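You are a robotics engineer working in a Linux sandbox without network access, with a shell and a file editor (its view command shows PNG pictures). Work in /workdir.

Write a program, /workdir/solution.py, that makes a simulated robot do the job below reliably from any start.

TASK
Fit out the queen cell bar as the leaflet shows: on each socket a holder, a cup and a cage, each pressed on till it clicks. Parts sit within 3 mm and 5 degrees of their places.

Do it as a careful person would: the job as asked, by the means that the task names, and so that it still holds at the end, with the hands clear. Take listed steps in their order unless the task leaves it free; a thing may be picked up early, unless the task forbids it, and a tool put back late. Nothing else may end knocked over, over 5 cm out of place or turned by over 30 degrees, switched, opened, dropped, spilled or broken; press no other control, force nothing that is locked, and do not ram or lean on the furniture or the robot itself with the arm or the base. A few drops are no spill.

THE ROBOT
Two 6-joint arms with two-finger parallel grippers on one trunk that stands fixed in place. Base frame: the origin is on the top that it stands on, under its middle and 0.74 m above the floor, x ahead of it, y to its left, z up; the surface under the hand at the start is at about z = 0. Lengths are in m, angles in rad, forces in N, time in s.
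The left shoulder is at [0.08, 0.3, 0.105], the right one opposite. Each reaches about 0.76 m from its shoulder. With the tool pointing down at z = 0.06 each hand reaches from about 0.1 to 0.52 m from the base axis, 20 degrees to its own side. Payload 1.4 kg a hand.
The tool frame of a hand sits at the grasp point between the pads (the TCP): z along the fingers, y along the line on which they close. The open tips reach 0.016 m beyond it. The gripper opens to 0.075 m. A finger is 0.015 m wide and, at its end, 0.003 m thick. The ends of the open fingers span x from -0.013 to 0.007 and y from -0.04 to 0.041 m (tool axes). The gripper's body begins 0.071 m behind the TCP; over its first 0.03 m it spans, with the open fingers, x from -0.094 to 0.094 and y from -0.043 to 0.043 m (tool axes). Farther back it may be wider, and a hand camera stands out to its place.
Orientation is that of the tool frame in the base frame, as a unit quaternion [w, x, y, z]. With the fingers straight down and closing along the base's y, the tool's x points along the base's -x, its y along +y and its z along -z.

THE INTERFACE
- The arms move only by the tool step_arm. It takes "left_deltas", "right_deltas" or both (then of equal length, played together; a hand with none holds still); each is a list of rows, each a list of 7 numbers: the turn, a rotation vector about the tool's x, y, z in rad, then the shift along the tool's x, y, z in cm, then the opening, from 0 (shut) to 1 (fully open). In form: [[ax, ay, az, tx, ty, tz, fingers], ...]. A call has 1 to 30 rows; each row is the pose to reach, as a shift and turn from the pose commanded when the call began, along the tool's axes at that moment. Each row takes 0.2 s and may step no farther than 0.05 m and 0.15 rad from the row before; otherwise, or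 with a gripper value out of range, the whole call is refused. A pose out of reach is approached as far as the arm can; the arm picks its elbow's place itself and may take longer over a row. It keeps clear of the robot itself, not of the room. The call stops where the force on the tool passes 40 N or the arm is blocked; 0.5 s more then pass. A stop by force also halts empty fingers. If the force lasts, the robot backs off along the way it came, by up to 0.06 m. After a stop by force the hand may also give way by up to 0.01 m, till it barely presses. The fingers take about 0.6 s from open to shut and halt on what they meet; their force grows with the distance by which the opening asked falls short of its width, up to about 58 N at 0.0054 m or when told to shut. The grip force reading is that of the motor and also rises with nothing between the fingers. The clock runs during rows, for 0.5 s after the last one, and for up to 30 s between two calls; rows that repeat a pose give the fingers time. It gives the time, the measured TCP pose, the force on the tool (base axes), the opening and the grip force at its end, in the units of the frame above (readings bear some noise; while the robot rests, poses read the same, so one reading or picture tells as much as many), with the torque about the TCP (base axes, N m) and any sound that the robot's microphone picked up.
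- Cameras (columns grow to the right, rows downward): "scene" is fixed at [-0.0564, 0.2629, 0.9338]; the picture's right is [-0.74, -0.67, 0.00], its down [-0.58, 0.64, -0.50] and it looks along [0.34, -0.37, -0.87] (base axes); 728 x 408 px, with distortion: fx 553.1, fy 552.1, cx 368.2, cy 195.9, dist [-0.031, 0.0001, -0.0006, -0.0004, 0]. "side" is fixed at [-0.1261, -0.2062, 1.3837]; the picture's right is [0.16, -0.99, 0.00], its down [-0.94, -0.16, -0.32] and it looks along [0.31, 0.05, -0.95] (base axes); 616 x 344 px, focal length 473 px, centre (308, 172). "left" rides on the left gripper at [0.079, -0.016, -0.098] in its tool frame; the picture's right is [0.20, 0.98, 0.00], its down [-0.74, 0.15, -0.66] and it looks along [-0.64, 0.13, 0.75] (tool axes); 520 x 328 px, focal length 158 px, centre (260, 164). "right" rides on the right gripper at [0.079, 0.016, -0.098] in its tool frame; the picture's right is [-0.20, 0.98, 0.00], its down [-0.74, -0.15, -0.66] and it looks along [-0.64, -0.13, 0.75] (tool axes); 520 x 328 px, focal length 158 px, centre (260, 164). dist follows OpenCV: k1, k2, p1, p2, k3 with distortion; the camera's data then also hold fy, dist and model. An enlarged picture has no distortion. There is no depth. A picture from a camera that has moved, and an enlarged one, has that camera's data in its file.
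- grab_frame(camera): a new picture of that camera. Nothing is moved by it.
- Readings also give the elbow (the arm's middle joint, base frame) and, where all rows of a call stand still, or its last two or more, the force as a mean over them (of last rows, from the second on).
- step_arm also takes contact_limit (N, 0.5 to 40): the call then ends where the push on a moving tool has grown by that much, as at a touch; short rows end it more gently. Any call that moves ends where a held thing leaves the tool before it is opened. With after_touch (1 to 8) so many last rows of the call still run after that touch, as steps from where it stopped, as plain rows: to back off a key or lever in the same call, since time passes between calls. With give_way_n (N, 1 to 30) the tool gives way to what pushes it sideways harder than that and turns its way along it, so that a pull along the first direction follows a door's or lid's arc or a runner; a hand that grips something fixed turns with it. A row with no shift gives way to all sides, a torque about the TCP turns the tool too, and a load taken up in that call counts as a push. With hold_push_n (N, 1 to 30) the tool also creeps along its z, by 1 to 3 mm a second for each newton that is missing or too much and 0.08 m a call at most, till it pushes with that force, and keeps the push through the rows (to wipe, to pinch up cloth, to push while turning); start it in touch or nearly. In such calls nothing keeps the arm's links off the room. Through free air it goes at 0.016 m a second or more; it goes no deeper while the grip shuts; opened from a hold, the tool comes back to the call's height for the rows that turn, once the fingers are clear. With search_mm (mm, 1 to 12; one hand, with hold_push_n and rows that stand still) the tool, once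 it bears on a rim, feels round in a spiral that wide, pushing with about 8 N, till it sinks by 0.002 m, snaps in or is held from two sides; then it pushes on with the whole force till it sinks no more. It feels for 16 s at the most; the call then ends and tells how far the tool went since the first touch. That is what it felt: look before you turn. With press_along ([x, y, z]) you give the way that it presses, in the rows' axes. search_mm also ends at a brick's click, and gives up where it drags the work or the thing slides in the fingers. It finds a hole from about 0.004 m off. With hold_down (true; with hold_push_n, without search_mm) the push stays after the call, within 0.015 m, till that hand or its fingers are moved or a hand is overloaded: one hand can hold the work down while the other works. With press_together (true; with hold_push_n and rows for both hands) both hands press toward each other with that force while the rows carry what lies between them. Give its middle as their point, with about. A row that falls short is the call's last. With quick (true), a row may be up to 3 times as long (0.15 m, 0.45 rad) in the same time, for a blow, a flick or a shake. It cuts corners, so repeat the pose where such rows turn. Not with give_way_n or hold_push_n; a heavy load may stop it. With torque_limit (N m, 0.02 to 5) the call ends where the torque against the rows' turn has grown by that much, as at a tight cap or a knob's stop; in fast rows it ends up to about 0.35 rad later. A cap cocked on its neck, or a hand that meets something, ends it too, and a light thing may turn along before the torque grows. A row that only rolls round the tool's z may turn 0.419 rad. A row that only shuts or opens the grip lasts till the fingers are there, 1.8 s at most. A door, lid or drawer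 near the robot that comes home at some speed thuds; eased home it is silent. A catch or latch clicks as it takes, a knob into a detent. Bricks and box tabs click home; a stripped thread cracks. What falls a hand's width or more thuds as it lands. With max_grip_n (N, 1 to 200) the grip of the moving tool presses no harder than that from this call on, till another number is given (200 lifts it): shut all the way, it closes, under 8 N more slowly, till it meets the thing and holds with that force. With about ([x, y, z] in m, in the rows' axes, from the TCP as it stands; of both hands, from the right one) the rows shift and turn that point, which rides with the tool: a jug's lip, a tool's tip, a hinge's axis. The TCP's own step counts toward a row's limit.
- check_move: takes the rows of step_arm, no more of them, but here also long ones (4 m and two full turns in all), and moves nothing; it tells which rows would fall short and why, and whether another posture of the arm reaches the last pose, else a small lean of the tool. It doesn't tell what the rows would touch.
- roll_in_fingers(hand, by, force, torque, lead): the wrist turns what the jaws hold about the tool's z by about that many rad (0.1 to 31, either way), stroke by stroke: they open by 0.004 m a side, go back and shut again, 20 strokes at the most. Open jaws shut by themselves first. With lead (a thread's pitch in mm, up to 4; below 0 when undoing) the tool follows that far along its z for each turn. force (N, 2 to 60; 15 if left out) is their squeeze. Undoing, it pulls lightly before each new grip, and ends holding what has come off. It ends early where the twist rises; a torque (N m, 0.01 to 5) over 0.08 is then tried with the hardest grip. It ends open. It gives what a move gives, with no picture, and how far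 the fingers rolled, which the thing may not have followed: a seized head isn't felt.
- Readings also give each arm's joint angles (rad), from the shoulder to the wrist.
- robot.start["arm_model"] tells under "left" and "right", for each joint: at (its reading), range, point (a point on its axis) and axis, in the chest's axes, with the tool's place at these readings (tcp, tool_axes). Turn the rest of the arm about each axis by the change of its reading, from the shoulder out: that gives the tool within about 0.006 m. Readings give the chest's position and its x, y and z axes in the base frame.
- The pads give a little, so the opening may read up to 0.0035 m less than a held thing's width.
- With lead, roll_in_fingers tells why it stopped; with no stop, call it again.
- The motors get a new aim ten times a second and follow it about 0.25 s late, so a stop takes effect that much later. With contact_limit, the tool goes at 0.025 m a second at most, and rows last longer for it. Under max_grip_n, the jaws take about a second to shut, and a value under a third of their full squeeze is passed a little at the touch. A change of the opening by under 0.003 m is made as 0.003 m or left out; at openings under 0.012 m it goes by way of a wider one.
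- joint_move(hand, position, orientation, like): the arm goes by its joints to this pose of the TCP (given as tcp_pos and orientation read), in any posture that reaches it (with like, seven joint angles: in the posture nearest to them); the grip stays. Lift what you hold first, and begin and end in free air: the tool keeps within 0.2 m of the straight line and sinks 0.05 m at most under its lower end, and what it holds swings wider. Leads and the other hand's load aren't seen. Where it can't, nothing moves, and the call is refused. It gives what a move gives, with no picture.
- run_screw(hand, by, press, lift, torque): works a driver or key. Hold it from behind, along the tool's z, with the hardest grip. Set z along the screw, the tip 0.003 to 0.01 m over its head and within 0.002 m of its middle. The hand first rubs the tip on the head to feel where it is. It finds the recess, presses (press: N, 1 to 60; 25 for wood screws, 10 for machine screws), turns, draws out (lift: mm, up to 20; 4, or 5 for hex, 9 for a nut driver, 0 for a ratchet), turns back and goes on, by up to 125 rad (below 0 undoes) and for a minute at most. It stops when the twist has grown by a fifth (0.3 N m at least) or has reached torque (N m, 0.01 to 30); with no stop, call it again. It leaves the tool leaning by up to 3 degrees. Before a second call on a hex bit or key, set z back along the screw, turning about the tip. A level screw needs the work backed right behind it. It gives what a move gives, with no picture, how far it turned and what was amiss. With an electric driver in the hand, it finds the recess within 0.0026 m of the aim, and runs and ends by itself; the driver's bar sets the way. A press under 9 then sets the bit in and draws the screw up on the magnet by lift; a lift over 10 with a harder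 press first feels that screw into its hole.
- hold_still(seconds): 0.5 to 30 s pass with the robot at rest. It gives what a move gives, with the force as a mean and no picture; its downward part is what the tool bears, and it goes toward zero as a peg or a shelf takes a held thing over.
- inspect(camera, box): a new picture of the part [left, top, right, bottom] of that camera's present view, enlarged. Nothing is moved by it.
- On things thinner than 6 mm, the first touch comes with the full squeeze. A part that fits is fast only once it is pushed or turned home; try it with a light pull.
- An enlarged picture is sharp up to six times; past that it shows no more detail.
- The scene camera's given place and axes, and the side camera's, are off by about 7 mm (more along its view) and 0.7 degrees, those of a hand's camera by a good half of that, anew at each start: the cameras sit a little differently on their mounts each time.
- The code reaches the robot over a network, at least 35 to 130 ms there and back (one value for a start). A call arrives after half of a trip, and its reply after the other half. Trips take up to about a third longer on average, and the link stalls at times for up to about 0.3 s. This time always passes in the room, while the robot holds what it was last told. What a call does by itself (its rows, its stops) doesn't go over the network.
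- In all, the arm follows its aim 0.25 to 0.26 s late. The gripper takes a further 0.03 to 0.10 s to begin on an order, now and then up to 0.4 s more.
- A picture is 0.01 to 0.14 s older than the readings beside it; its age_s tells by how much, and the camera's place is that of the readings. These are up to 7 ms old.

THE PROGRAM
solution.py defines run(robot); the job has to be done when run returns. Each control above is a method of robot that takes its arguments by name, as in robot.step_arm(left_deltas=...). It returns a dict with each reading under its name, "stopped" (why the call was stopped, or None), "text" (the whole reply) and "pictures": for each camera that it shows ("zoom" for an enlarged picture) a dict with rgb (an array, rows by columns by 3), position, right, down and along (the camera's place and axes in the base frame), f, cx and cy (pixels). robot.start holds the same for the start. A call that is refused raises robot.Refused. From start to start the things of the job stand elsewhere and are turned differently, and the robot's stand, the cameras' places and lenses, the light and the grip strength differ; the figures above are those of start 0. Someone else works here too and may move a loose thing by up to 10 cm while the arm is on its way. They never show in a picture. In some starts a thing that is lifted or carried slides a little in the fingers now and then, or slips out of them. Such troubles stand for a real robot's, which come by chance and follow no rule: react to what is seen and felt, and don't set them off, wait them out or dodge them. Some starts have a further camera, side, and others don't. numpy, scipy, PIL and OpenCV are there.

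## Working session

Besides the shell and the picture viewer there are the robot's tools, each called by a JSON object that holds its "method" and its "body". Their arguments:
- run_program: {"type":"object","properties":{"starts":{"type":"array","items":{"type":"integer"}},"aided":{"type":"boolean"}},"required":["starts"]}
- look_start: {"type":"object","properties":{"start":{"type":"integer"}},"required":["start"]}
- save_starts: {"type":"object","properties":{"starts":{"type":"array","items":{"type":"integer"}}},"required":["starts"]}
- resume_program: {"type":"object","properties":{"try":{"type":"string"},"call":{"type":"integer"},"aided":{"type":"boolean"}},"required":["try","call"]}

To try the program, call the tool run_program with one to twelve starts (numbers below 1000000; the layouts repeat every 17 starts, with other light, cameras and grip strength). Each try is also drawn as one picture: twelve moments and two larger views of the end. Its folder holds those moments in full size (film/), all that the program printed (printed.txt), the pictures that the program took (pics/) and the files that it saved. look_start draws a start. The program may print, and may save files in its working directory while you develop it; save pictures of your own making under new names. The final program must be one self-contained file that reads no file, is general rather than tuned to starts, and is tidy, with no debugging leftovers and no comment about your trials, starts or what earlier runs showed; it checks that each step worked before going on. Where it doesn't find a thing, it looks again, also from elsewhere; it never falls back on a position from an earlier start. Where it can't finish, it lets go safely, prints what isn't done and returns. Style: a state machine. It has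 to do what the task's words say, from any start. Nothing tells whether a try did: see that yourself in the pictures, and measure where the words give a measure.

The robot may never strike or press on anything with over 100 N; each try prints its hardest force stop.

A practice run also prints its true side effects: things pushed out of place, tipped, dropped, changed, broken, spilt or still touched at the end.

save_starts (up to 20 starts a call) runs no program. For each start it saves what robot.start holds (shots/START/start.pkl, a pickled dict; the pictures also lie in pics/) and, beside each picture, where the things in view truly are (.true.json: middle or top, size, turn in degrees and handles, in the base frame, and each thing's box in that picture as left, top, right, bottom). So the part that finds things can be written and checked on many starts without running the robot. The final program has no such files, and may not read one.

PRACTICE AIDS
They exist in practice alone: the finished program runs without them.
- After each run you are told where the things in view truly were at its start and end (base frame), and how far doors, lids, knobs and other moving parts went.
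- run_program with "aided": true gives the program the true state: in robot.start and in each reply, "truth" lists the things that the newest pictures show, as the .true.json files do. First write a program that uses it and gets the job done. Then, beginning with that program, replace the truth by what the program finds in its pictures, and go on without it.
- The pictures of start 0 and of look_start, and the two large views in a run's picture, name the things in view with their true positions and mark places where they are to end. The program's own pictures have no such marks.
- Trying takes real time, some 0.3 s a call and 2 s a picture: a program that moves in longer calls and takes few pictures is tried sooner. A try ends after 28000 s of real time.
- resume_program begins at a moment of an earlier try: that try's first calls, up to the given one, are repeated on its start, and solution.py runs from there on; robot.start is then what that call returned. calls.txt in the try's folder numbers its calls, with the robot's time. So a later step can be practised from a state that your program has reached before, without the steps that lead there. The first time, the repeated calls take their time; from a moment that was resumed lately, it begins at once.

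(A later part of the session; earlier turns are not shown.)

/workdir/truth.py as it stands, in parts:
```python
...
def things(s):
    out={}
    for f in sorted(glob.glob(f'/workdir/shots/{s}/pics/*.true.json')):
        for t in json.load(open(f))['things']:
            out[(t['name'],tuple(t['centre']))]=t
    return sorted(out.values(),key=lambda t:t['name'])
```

```bash
cd /workdir/dev; export OMP_NUM_THREADS=1 OPENBLAS_NUM_THREADS=1; (timeout 550 python3 t10.py 1 3 4 7 > /tmp/a.txt 2>&1 &) ; timeout 550 python3 t10.py 11 14 15 > /tmp/b.txt 2>&1; sleep 45; cat /tmp/a.txt /tmp/b.txt; cat ../exp/base.py; cat ../exp/e2.py | head -50; cat ../truth.py
```

```text
  cage r p[ 394. -151.   20.] b301 t44 l0 g35 c3.4 sNone -> r p[ 128. -119.   62.] b15 t-48 l0 g35 c3.3 sNone 1 3 t0.7 0.5 0.2
11 ops 29 [3 3 3 2 3] t 18 route 3
14 ops 32 [3 3 3 3 3] t 25 route 3
15 ops 26 [3 3 3 3 0] t 26 route 4
import pickle,os,time
np.set_printoptions(precision=2,suppress=True,linewidth=200)
VIEWS=[(0,.22,.16,0,0,0),(0,.31,.14,-.2,-.3,.4),(30,.32,.13,0,.25,-.5),(55,.33,.15,0,-.2,.3),(65,.19,.13,-.15,0,-.4),(30,.2,.12,.35,0,.6),(30,.22,.1,-.1,.35,0)]
def survey(robot,sides=('right','left')):
    arms={h:Arm(robot,h) for h in sides};views=[]
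    for h,a in arms.items():
        sg=-1 if h=='right' else 1
        for i,(az,r,z,pitch,side,roll) in enumerate(VIEWS+([(-35,.3,.15,0,0,-.3)] if sg<0 else [])):
            A=rot([0,0,-sg*np.radians(az)])
            p=np.array([.06,sg*.3,0])+A@[r,0,z]; R=A@rot([0,-pitch,0])@rot([-sg*side,0,0])@rot([0,0,-sg*roll])@TOOL_DOWN
            q=a.chain.solve(p,R,a.chain.at)
            if q is None: print('noik',h,i);continue
            a.go(q)
            if i==0:
                gv=[];home=q
                for o in(.075,.025,0):
                    a.fingers(o);gv.append(a.view_of(a.picture(190,110,140)))
                print(h,'mount',find_mount(a.chain,gv),a.chain.mount_shift*1e3)
            views.append(a.wide_view())
        a.go(home);a.home=home
    adj=rough_calibration([a.chain for a in arms.values()],views)
    return arms,views,adj
def save(name,obj):
    def strip(o):
        if isinstance(o,Arm): d=dict(o.__dict__);d.pop('robot');d.pop('reply',0);d['chain']=strip(d['chain']);return ('#Arm',d)
        if isinstance(o,Chain): return ('#Chain',o.__dict__)
        if isinstance(o,View):
            d=dict(o.__dict__);d['layers']={};d['chain']=strip(d['chain']);d['rgb']=d['rgb'].astype(np.float16);return('#View',d)
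        if isinstance(o,dict): return {k:strip(v) for k,v in o.items()}
        if isinstance(o,(list,tuple)): return [strip(v) for v in o]
        return o
    pickle.dump(strip(obj),open(name,'wb'))
def load(name,robot=None):
    chains={}
    def build(o):
        if isinstance(o,tuple) and o[0] in('#Arm','#Chain','#View'):
            if o[0]=='#Chain' and id(o[1]) in chains: return chains[id(o[1])]
            x=object.__new__({'#Arm':Arm,'#Chain':Chain,'#View':View}[o[0]]);x.__dict__.update(o[1])
            if o[0]=='#Chain': chains[id(o[1])]=x
            else: x.chain=build(x.chain)
            if o[0]=='#Arm': x.robot=robot;x.clicks=0
            if o[0]=='#View': x.rgb=x.rgb.astype(np.float32)
            return x
        if isinstance(o,dict): return {k:build(v) for k,v in o.items()}
        if isinstance(o,list): return [build(v) for v in o]
        return o
    return build(pickle.load(open(name,'rb')))
def toolR(az,tilt):
    "camera on side az (deg); tilt>0: camera down"
    return rot([0,0,np.radians(az-180)])@rot([0,-np.radians(tilt),0])@TOOL_DOWN
def goto(a,p,R,rounds=2,tol=.004):
    q=a.chain.readings_for(np.array(p,float),R,a.q)
    if q is None: q=a.chain.readings_for(np.array(p,float),R,a.chain.at)
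    if q is None: print('NO IK',p);return False
    a.go(q)
    if rounds>1: a.place(np.zeros(3),np.array(p,float),R,rounds=rounds-1)
    return True
def sound(r): return [l for l in r['text'].split('\n') if not l.startswith(('left','right','chest','time_s'))]
def run(robot):
    d=load('/workdir/runs/008_start0/state.pkl',robot);a=d['arms']['right']
    R=toolR(200,0)
    h=pick(a,HOLDER,np.array([.305,-.027,.006]),UP,R,np.array([0,0,.0095]),25,.042)
    S,A=np.array([.225,-.1774,.0225]),rot([0,0,np.pi/2]);R=toolR(180,0)
    goto(a,S+UP*.09,R,1)
    h,S,A,R=align(a,HOLDER,h,2,S,A,R,[(.03,.008),(.016,.003),(.011,.002),(.011,.002)],[STUD])
    true=np.array([.235,-.18,.04])
    state(a,'start',HOLDER,true)
    p,R=a.pose()
    a.go(a.chain.readings_for(p-UP*.005,R,a.q),.002,1);state(a,'down',HOLDER,true)
    for i in range(16):
        J=a.chain.jacobian(a.q);a.command(a.aim+np.linalg.solve(J,[0,0,-.002,0,0,0]));state(a,'push%d'%i);a.rest();state(a,'   rest',HOLDER,true)
    inhand(a,HOLDER,h,.004,'pressed')
    a.command(a.q);a.fingers(.04);p,R=a.pose();goto(a,p+UP*.05,R,1);state(a,'end',HOLDER,true)
    PICS.append(('end',a.close_view(S,.03),2,S,A))
    save('state.pkl',dict(arms=d['arms'],pics=PICS,log=LOG))
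import json,glob
def things(s):
    out={}
    for f in sorted(glob.glob(f'/workdir/shots/{s}/pics/*.true.json')):
        for t in json.load(open(f))['things']:
            out[(t['name'],tuple(t['centre']))]=t
    return sorted(out.values(),key=lambda t:t['name'])
```

View /workdir/start0/pics/000_scene.png

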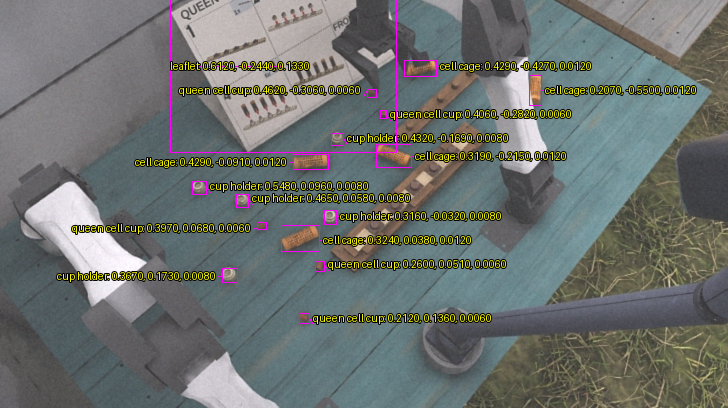

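```bash
sleep 20; cat /tmp/a.txt; cd /workdir; cat runs/011_start0/log.txt | head -150 | cut -c1-220
```

```text
  cup r p[ 285. -177.   20.] b219 t15 l10 g18 c4.1 sNone -> r p[ 194. -395.   20.] b105 t14 l0 g24 c7.6 sNone 3 3 t0.7 0.6 0.2
1 ops 30 [3 3 3 3 3] t 26 route 3
  holder r p[344.   7.  19.] b315 t-15 l0 g36 c0.8 sNone -> r p[ 136. -344.   46.] b105 t-15 l0 g36 c3.7 s4 1 3 t0.9 0.7 0.1
  holder r p[219. 137.  20.] b0 t-15 l0 g36 c1.0 sNone -> r p[ 138. -287.   46.] b150 t-14 l0 g36 c3.7 s3 3 3 t0.8 0.8 0.4
  cup r p[ 250. -144.   24.] b105 t-0 l0 g24 c0.7 sNone -> r p[ 135. -342.   62.] b105 t-0 l0 g24 c2.1 s4 1 1 t0.1 0.0 0.0
  cup r p[ 196. -286.   25.] b135 t-15 l0 g24 c0.6 sNone -> r p[ 138. -287.   63.] b150 t-15 l0 g24 c4.3 s3 3 1 t1.3 0.9 0.0
  cage r p[ 222. -172.   64.] b105 t-0 l0 g35 c0.0 sNone -> r p[ 135. -342.  102.] b120 t-0 l0 g35 c2.4 s4 3 3 t0.1 0.1 0.0
3 NO PLAN cage [(array([ 193.85, -383.63,   12.86]), array([-0.51, -0.86, -0.08]))] [3 3 3 2 3]
3 ops 29 [3 3 3 2 3] t 35 route 2
  holder r p[429.  61.  19.] b345 t-15 l0 g36 c1.3 sNone -> r p[ 222. -295.   46.] b180 t-15 l0 g36 c2.2 s4 1 3 t0.3 0.0 0.1
4 ops 31 [3 3 3 3 3] t 30 route 6
7 ops 31 [3 3 3 3 3] t 27 route 4
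pick0.030 find holder 0.86 0.77 [305.59 -27.34   3.  ] [-0.   -0.01  1.  ]
 in tool [-1.48 -0.25 44.66] want [ 0.   0.  10.5]
pick0.012 find holder 0.82 0.83 [305.63 -26.94   2.95] [ 0.   -0.01  1.  ]
 in tool [ 0.77  0.54 23.89] want [ 0.   0.  10.5]
pick0.000 find holder 0.81 0.84 [305.37 -26.68   2.74] [-0.   -0.01  1.  ]
 in tool [-0.11  0.29 14.37] want [ 0.   0.  10.5]
grip 0.0226 27.9 []
lift inhand 0.63 0.68 [-0.19 -0.71 14.95] gamma -0.6 side -0.3 gap 0.0226
al0.025 inhand 0.60 0.72 [ 0.04 -0.59 14.48] gamma -0.5 side -0.1 gap 0.0226
al0.025 bar 0.77 1.00 [ 225.27 -176.5    22.86] [ 0.39 -0.04  0.31]
 foot rel seat [-0.7  -1.4  25.99] tilt 0.4
al0.013 inhand 0.56 0.69 [ 0.12 -0.58 14.33] gamma -0.5 side -0.1 gap 0.0226
al0.013 bar 0.73 0.99 [ 224.95 -176.21   22.26] [ 0.04 -0.24  0.03]
 foot rel seat [-0.5  -0.94 13.02] tilt 0.8
al0.009 inhand 0.61 0.72 [ 0.15 -0.58 14.3 ] gamma -0.4 side -0.0 gap 0.0226
al0.009 bar 0.74 1.00 [ 225.19 -176.43   23.1 ] [ 0.07 -0.16  0.04]
 foot rel seat [-0.68 -0.06  9.37] tilt 1.5
al0.009 inhand 0.59 0.70 [ 0.17 -0.58 14.28] gamma -0.4 side -0.1 gap 0.0226
al0.009 bar 0.70 1.00 [ 225.41 -176.69   22.28] [-0.18  0.07  0.04]
 foot rel seat [-0.53  0.29 10.42] tilt 1.0
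hover (array([ 233., -179.,   47.]), 1)
 lower 2 [ 0.27 -0.03 -1.22] [0.2, -0.7, 2.2] 0
 lower 4 [ 0.85  0.08 -3.06] [0.4, -0.5, 2.9] 0
 lower 6 [ 0.74  0.34 -4.83] [0.0, 0.2, 4.1] 0
 lower 8 [ 0.72  0.24 -5.71] [0.7, 0.3, 4.9] 0
 lower 10 [ 1.04 -0.23 -6.53] [0.6, 0.8, 5.4] 0
lowered (array([ 234., -180.,   41.]), 3)
F 4 [ 0.42 -0.42 -0.45] [-0.13 -0.01 -0.06] [0.4, -0.1, 4.9] 0 (array([ 234., -180.,   41.]), 3)
F 7 [-0.21 -1.01 -1.37] [-0.28  0.03 -0.  ] [1.2, -0.1, 8.2] 0 (array([ 234., -180.,   40.]), 3)
F 10 [ 0.64 -0.73 -2.05] [-0.21 -0.09 -0.06] [0.7, 0.2, 11.5] 0 (array([ 234., -180.,   39.]), 3)
F 13 [ 0.79 -0.86 -3.36] [-0.32 -0.02 -0.06] [0.7, -0.2, 14.0] 0 (array([ 234., -180.,   38.]), 3)
F 16 [ 0.44 -1.54 -6.21] [-0.32 -0.02 -0.17] [0.8, 1.1, 17.4] 1 (array([ 234., -180.,   35.]), 3)
F 20 [ 0.23 -0.87 -6.48] [-0.29 -0.07 -0.11] [1.3, -0.5, 23.2] 1 (array([ 234., -180.,   35.]), 3)
pressed inhand 0.61 0.68 [ 0.05 -0.64 14.36] gamma 2.4 side 0.5 gap 0.0226
released (array([ 234., -179.,   36.]), 2)
pick0.030 find cup 0.80 0.95 [ 396.09 -275.74    6.29] [-0.65  0.76  0.  ]
 in tool [19.65  2.47 35.64] want [ 1.37 -0.   15.6 ]
pick0.012 find cup 0.67 0.93 [ 395.98 -274.95    4.63] [-0.65  0.76  0.  ]
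 in tool [11.69 -1.07 25.49] want [ 1.37 -0.   15.6 ]
pick0.000 find cup 0.63 0.94 [ 395.96 -275.59    3.78] [-0.65  0.76 -0.  ]
 in tool [ 1.6  -0.56 15.58] want [ 1.37 -0.   15.6 ]
grip 0.0111 18.5 []
lift inhand 0.40 1.00 [ 1.58  0.07 15.28] gamma 45.6 side 0.5 gap 0.0111
turned inhand 0.67 0.92 [ 1.02 -0.01 17.36] gamma 46.6 side -0.4 gap 0.0111
tilt 5.646910976515761
 lower 2 [ 0.15 -0.41 -0.21] [-0.3, -0.1, 2.4] 1
 lower 4 [-0.55 -0.48 -1.91] [0.2, 0.1, 3.3] 1
 lower 6 [ 0.07 -0.11 -3.77] [-1.2, 0.0, 4.8] 1
 lower 8 [ 0.07 -0.11 -3.77] [0.2, 0.0, 5.3] 1
down (array([ 287., -602.,   10.]), 4)
open (array([ 287., -602.,    7.]), 0)
left (array([ 287., -602.,    7.]), 0)
pick0.030 find cup 0.78 0.77 [ 277.25 -599.18    8.52] [0.01 0.01 1.  ]
 in tool [ 1.37 -2.58 48.21] want [ 0.   0.  16.5]
pick0.012 find cup 0.59 0.74 [ 277.4  -599.66    6.91] [0.01 0.01 1.  ]
 in tool [-2.04 -0.97 30.44] want [ 0.   0.  16.5]
pick0.000 find cup 0.48 0.66 [ 278.23 -599.41    6.  ] [0. 0. 1.]
 in tool [-1.57 -0.07 17.41] want [ 0.   0.  16.5]
grip 0.0111 15.7 []
lift inhand 0.68 1.00 [-1.96  0.07 17.71] gamma -0.5 side 0.1 gap 0.0111
al0.025 inhand 0.45 0.83 [-1.97  0.05 17.68] gamma 0.1 side 0.6 gap 0.0111
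al0.025 bar 0.80 0.99 [ 224.39 -175.87   22.47] [ 0.13  0.17 -0.04]
 foot rel seat [ 1.57 -1.22 24.41] tilt 0.9
al0.011 inhand 0.43 1.00 [-1.06  0.19 16.43] gamma 1.5 side 0.2 gap 0.0111
al0.011 bar 0.73 0.97 [ 224.07 -176.47   22.67] [-0.01  0.13  0.04]
 foot rel seat [-0.39  0.94 12.13] tilt 1.6
al0.007 inhand 0.28 0.63 [-1.73  0.17 15.95] gamma 11.3 side 0.6 gap 0.0111
al0.007 bar 0.67 1.00 [ 226.12 -176.89   21.77] [-0.04 -0.23 -0.17]
 foot rel seat [-1.46 -0.04  7.8 ] tilt 9.1
al0.007 inhand 0.32 0.58 [-2.91 -0.22 16.32] gamma 4.8 side 0.3 gap 0.0111
al0.007 bar 0.76 0.98 [ 225.26 -176.98   22.24] [0.13 0.23 0.02]
 foot rel seat [-0.71 -0.21  7.47] tilt 6.9
hover (array([ 236., -180.,   47.]), 6)
 lower 2 [-0.22  0.64 -0.92] [0.3, 0.1, 5.1] 1
 lower 4 [-0.43  0.74 -1.37] [1.2, 0.3, 6.9] 1
 lower 6 [-0.68  1.07 -1.37] [1.5, 0.2, 8.4] 1
lowered (array([ 235., -180.,   46.]), 6)
F 4 [-0.25 -0.78 -0.35] [-0.1   0.07 -0.1 ] [0.0, 0.1, 8.4] 0 (array([ 235., -180.,   46.]), 6)
F 7 [-0.03 -0.9  -0.69] [-0.2   0.02 -0.04] [0.0, 0.0, 9.3] 0 (array([ 235., -180.,   46.]), 6)
F 10 [ 0.66 -1.   -0.85] [-0.15 -0.08 -0.15] [0.5, 0.0, 12.0] 0 (array([ 235., -180.,   46.]), 6)
F 13 [ 0.48 -1.06 -2.08] [-0.28 -0.08 -0.01] [2.2, 1.4, 15.0] 0 (array([ 235., -180.,   46.]), 5)
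F 16 [ 0.82 -1.33 -3.08] [-0.23 -0.16 -0.13] [0.9, 1.2, 16.8] 1 (array([ 235., -180.,   45.]), 3)
F 20 [ 0.48 -1.47 -3.99] [-0.39 -0.11  0.01] [1.6, 0.8, 22.5] 1 (array([ 235., -180.,   45.]), 3)
pressed inhand 0.30 0.40 [-5.99 -0.18 16.37] gamma 11.6 side 0.8 gap 0.0112
released (array([ 235., -180.,   45.]), 0)
pick0.030 find cage 0.85 0.98 [ 310.12 -211.67    8.81] [0.96 0.29 0.  ]
 in tool [ 0.09  0.12 40.3 ] want [0. 0. 9.]
pick0.012 find cage 0.68 0.96 [ 310.29 -211.61    8.13] [0.96 0.29 0.01]
 in tool [ 0.77  0.47 22.37] want [0. 0. 9.]
pick0.000 find cage 0.61 0.92 [ 310.39 -211.38    7.89] [0.96 0.29 0.  ]
 in tool [-0.18  0.05 10.  ] want [0. 0. 9.]
grip 0.0221 15.8 []
lift inhand 0.64 0.87 [ 0.78 -0.11  9.27] gamma -89.8 side 0.2 gap 0.0221
 lower 2 [ 0.46 -1.59 -1.45] [0.0, 0.6, 2.2] 2
 lower 4 [ 0.19 -1.3  -1.93] [-0.8, -0.1, 1.8] 2
 lower 6 [ 0.48 -1.61 -2.89] [0.5, -0.3, 2.4] 2
laid (array([ 285., -603.,   12.]), 90)
laid (array([ 285., -603.,   12.]), 90)
pick0.030 find cage 0.83 1.00 [ 276.13 -602.34    8.71] [ 0.81  0.59 -0.02]
 in tool [15.96 -1.86 47.74] want [-6.44  0.   20.04]
pick0.012 find cage 0.74 0.97 [ 275.44 -603.09    8.39] [ 0.81  0.59 -0.02]
 in tool [ 0.12 -0.19 31.09] want [-6.44  0.   20.04]
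pick0.000 find cage 0.66 0.90 [ 275.17 -603.48    8.55] [ 0.81  0.59 -0.02]
 in tool [-8.29  0.48 22.7 ] want [-6.44  0.   20.04]
grip 0.0218 17.6 []
lift inhand 0.34 0.48 [-10.77  -0.93  22.13] gamma 47.0 side 0.2 gap 0.0218
turned inhand 0.75 1.00 [-10.18  -0.3   22.24] gamma 45.8 side -0.8 gap 0.0218
tilt 1.1612198305722545
 lower 2 [ 0.43  0.49 -1.13] [0.0, 0.1, 2.3] 2
 lower 4 [ 0.43  0.44 -1.72] [0.0, -0.2, 1.9] 2
 lower 6 [ 0.79 -0.95 -2.51] [0.2, 0.6, 3.0] 2
down (array([ 287., -602.,   41.]), 2)
open (array([ 287., -603.,   33.]), 0)
left (array([ 287., -603.,   33.]), 0)
pick0.030 find cage 0.25 0.14 [ 280.23 -603.64   35.13] [-0.01 -0.    1.  ]
 in tool [-4.79 -4.62 53.17] want [ 0.  0. 25.]
pick0.012 find cage 0.16 0.12 [ 280.83 -603.21   36.02] [0.02 0.01 1.  ]
 in tool [-0.91 -0.63 36.72] want [ 0.  0. 25.]
pick0.000 find cage 0.13 0.10 [ 279.76 -602.71   39.31] [0. 0. 1.]
 in tool [-0.05 -0.04 22.34] want [ 0.  0. 25.]
grip 0.0 21.3 []
lift inhand -0.01 0.00 [-2.61 -0.41 18.97] gamma 5.7 side -0.1 gap 0.0
al0.025 inhand 0.03 0.06 [-3.6  -0.27 18.59] gamma 6.4 side -0.5 gap 0.0
al0.025 bar 0.79 1.00 [ 223.92 -177.81   22.53] [ 0.01 -0.65  0.04]
 foot rel seat [ 2.27  0.12 26.02] tilt 0.3
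al0.011 inhand -0.01 0.00 [-4.25 -0.03 18.33] gamma 6.4 side -0.5 gap 0.0
al0.011 bar 0.76 1.00 [ 224.5  -178.09   22.41] [-0.04 -0.02 -0.01]
 foot rel seat [-0.23  0.   11.53] tilt 0.8
al0.007 inhand -0.00 0.00 [-4.68 -0.28 18.  ] gamma 6.3 side -0.5 gap 0.0
al0.007 bar 0.77 1.00 [ 223.81 -178.1    22.53] [-0.03  0.04  0.05]
 foot rel seat [ 0.97 -0.09  7.96] tilt 1.6
al0.007 inhand -0.01 0.04 [-3.49  0.04 18.35] gamma 0.4 side -0.7 gap 0.0
al0.007 bar 0.76 1.00 [ 223.7  -178.17   22.37] [-0.04  0.05  0.02]
 foot rel seat [-3.77  0.28  7.48] tilt 7.5
hover (array([429., -91.,  12.]), 90)
 lower 2 [ 0.3   0.7  -2.35] [0.5, 0.3, 3.1] 2
 lower 4 [ 0.92  1.05 -3.3 ] [1.0, -1.4, 2.9] 2
 lower 6 [-0.02  0.52 -5.75] [-0.1, -0.4, 2.0] 2
 lower 8 [ 0.49  0.81 -7.13] [-0.4, 0.6, 3.2] 2
 lower 10 [ 0.78  0.97 -9.66] [-0.1, 0.8, 2.8] 2
 lower 12 [ -0.11   0.48 -11.74] [0.4, 0.6, 3.5] 2
 lower 14 [  0.2    0.65 -13.65] [0.4, -0.5, 2.6] 2
lowered (array([429., -91.,  12.]), 90)
F 4 [-0.84 -1.9  -4.3 ] [-0.39  0.23 -0.09] [-0.7, 0.4, 3.3] 0 (array([429., -91.,  12.]), 90)
F 7 [ 1.75 -0.47 -9.27] [-0.32 -0.17 -0.07] [0.7, 0.4, 5.7] 0 (array([429., -91.,  12.]), 90)
F 10 [  2.2   -1.17 -10.24] [-0.45 -0.18 -0.17] [1.4, 0.5, 12.2] 0 (array([429., -91.,  12.]), 90)
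F 13 [  3.03  -1.2  -10.07] [-0.44 -0.43 -0.16] [3.5, 1.7, 17.0] 0 (array([429., -91.,  12.]), 90)
F 16 [  3.22  -1.1  -10.38] [-0.41 -0.48 -0.16] [3.6, 1.1, 19.9] 0 (array([429., -91.,  12.]), 90)
F 20 [  2.72  -1.37 -11.16] [-0.49 -0.33 -0.16] [1.4, 0.8, 24.5] 0 (array([429., -91.,  12.]), 90)
F 24 [  1.57  -1.81 -12.2 ] [-0.62 -0.21 -0.04] [1.7, 0.9, 26.9] 0 (array([429., -91.,  12.]), 90)
```

```bash
cd /workdir; python3 -c "
from truth import things
for t in things(0): print({k:v for k,v in t.items() if k!='box'})
" | cut -c1-260 | awk 'NR%3==1 || !/cage|cup/'; ls runs/011_start0; cat runs/011_start0/*.txt | grep -i -A22 "truly" | head -40 | cut -c1-200; ls runs/011_start0/pics | head -5; du -sh runs; df -h /workdir | tail -1
```

```text
{'name': 'cell cage', 'centre': [0.324, 0.038, 0.012], 'size': [0.023, 0.023, 0.066], 'yaw': 161.0, 'tilt': 90, 'foot_top_z': [-0.001, 0.025]}
{'name': 'cell cage', 'centre': [0.429, -0.091, 0.012], 'size': [0.023, 0.023, 0.066], 'yaw': 141.0, 'tilt': 90, 'foot_top_z': [-0.002, 0.025]}
{'name': 'cup holder', 'centre': [0.432, -0.169, 0.008], 'size': [0.024, 0.024, 0.016], 'yaw': 177.0, 'tilt': 0, 'foot_top_z': [0.0, 0.017]}
{'name': 'cup holder', 'centre': [0.548, 0.096, 0.008], 'size': [0.024, 0.024, 0.016], 'yaw': 151.0, 'tilt': 0, 'foot_top_z': [0.0, 0.017]}
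{'name': 'leaflet', 'centre': [0.612, -0.244, 0.133], 'size': [0.42, 0.193, 0.265], 'yaw': -97.0, 'tilt': 0, 'foot_top_z': [0.0, 0.265]}
{'name': 'queen cell cup', 'centre': [0.26, 0.051, 0.006], 'size': [0.012, 0.012, 0.014], 'yaw': -66.0, 'tilt': 90, 'foot_top_z': [0.0, 0.012]}
{'name': 'queen cell cup', 'centre': [0.406, -0.282, 0.006], 'size': [0.012, 0.012, 0.014], 'yaw': -50.0, 'tilt': 90, 'foot_top_z': [0.0, 0.012]}
calls.txt
film
film.png
log.txt
pics
printed.txt
solution.py
state.pkl
226_zoom.json
226_zoom.png
231_zoom.json
231_zoom.png
241_zoom.json
796M	runs
/dev/vda        252G  2.3G   79G   3% /
```

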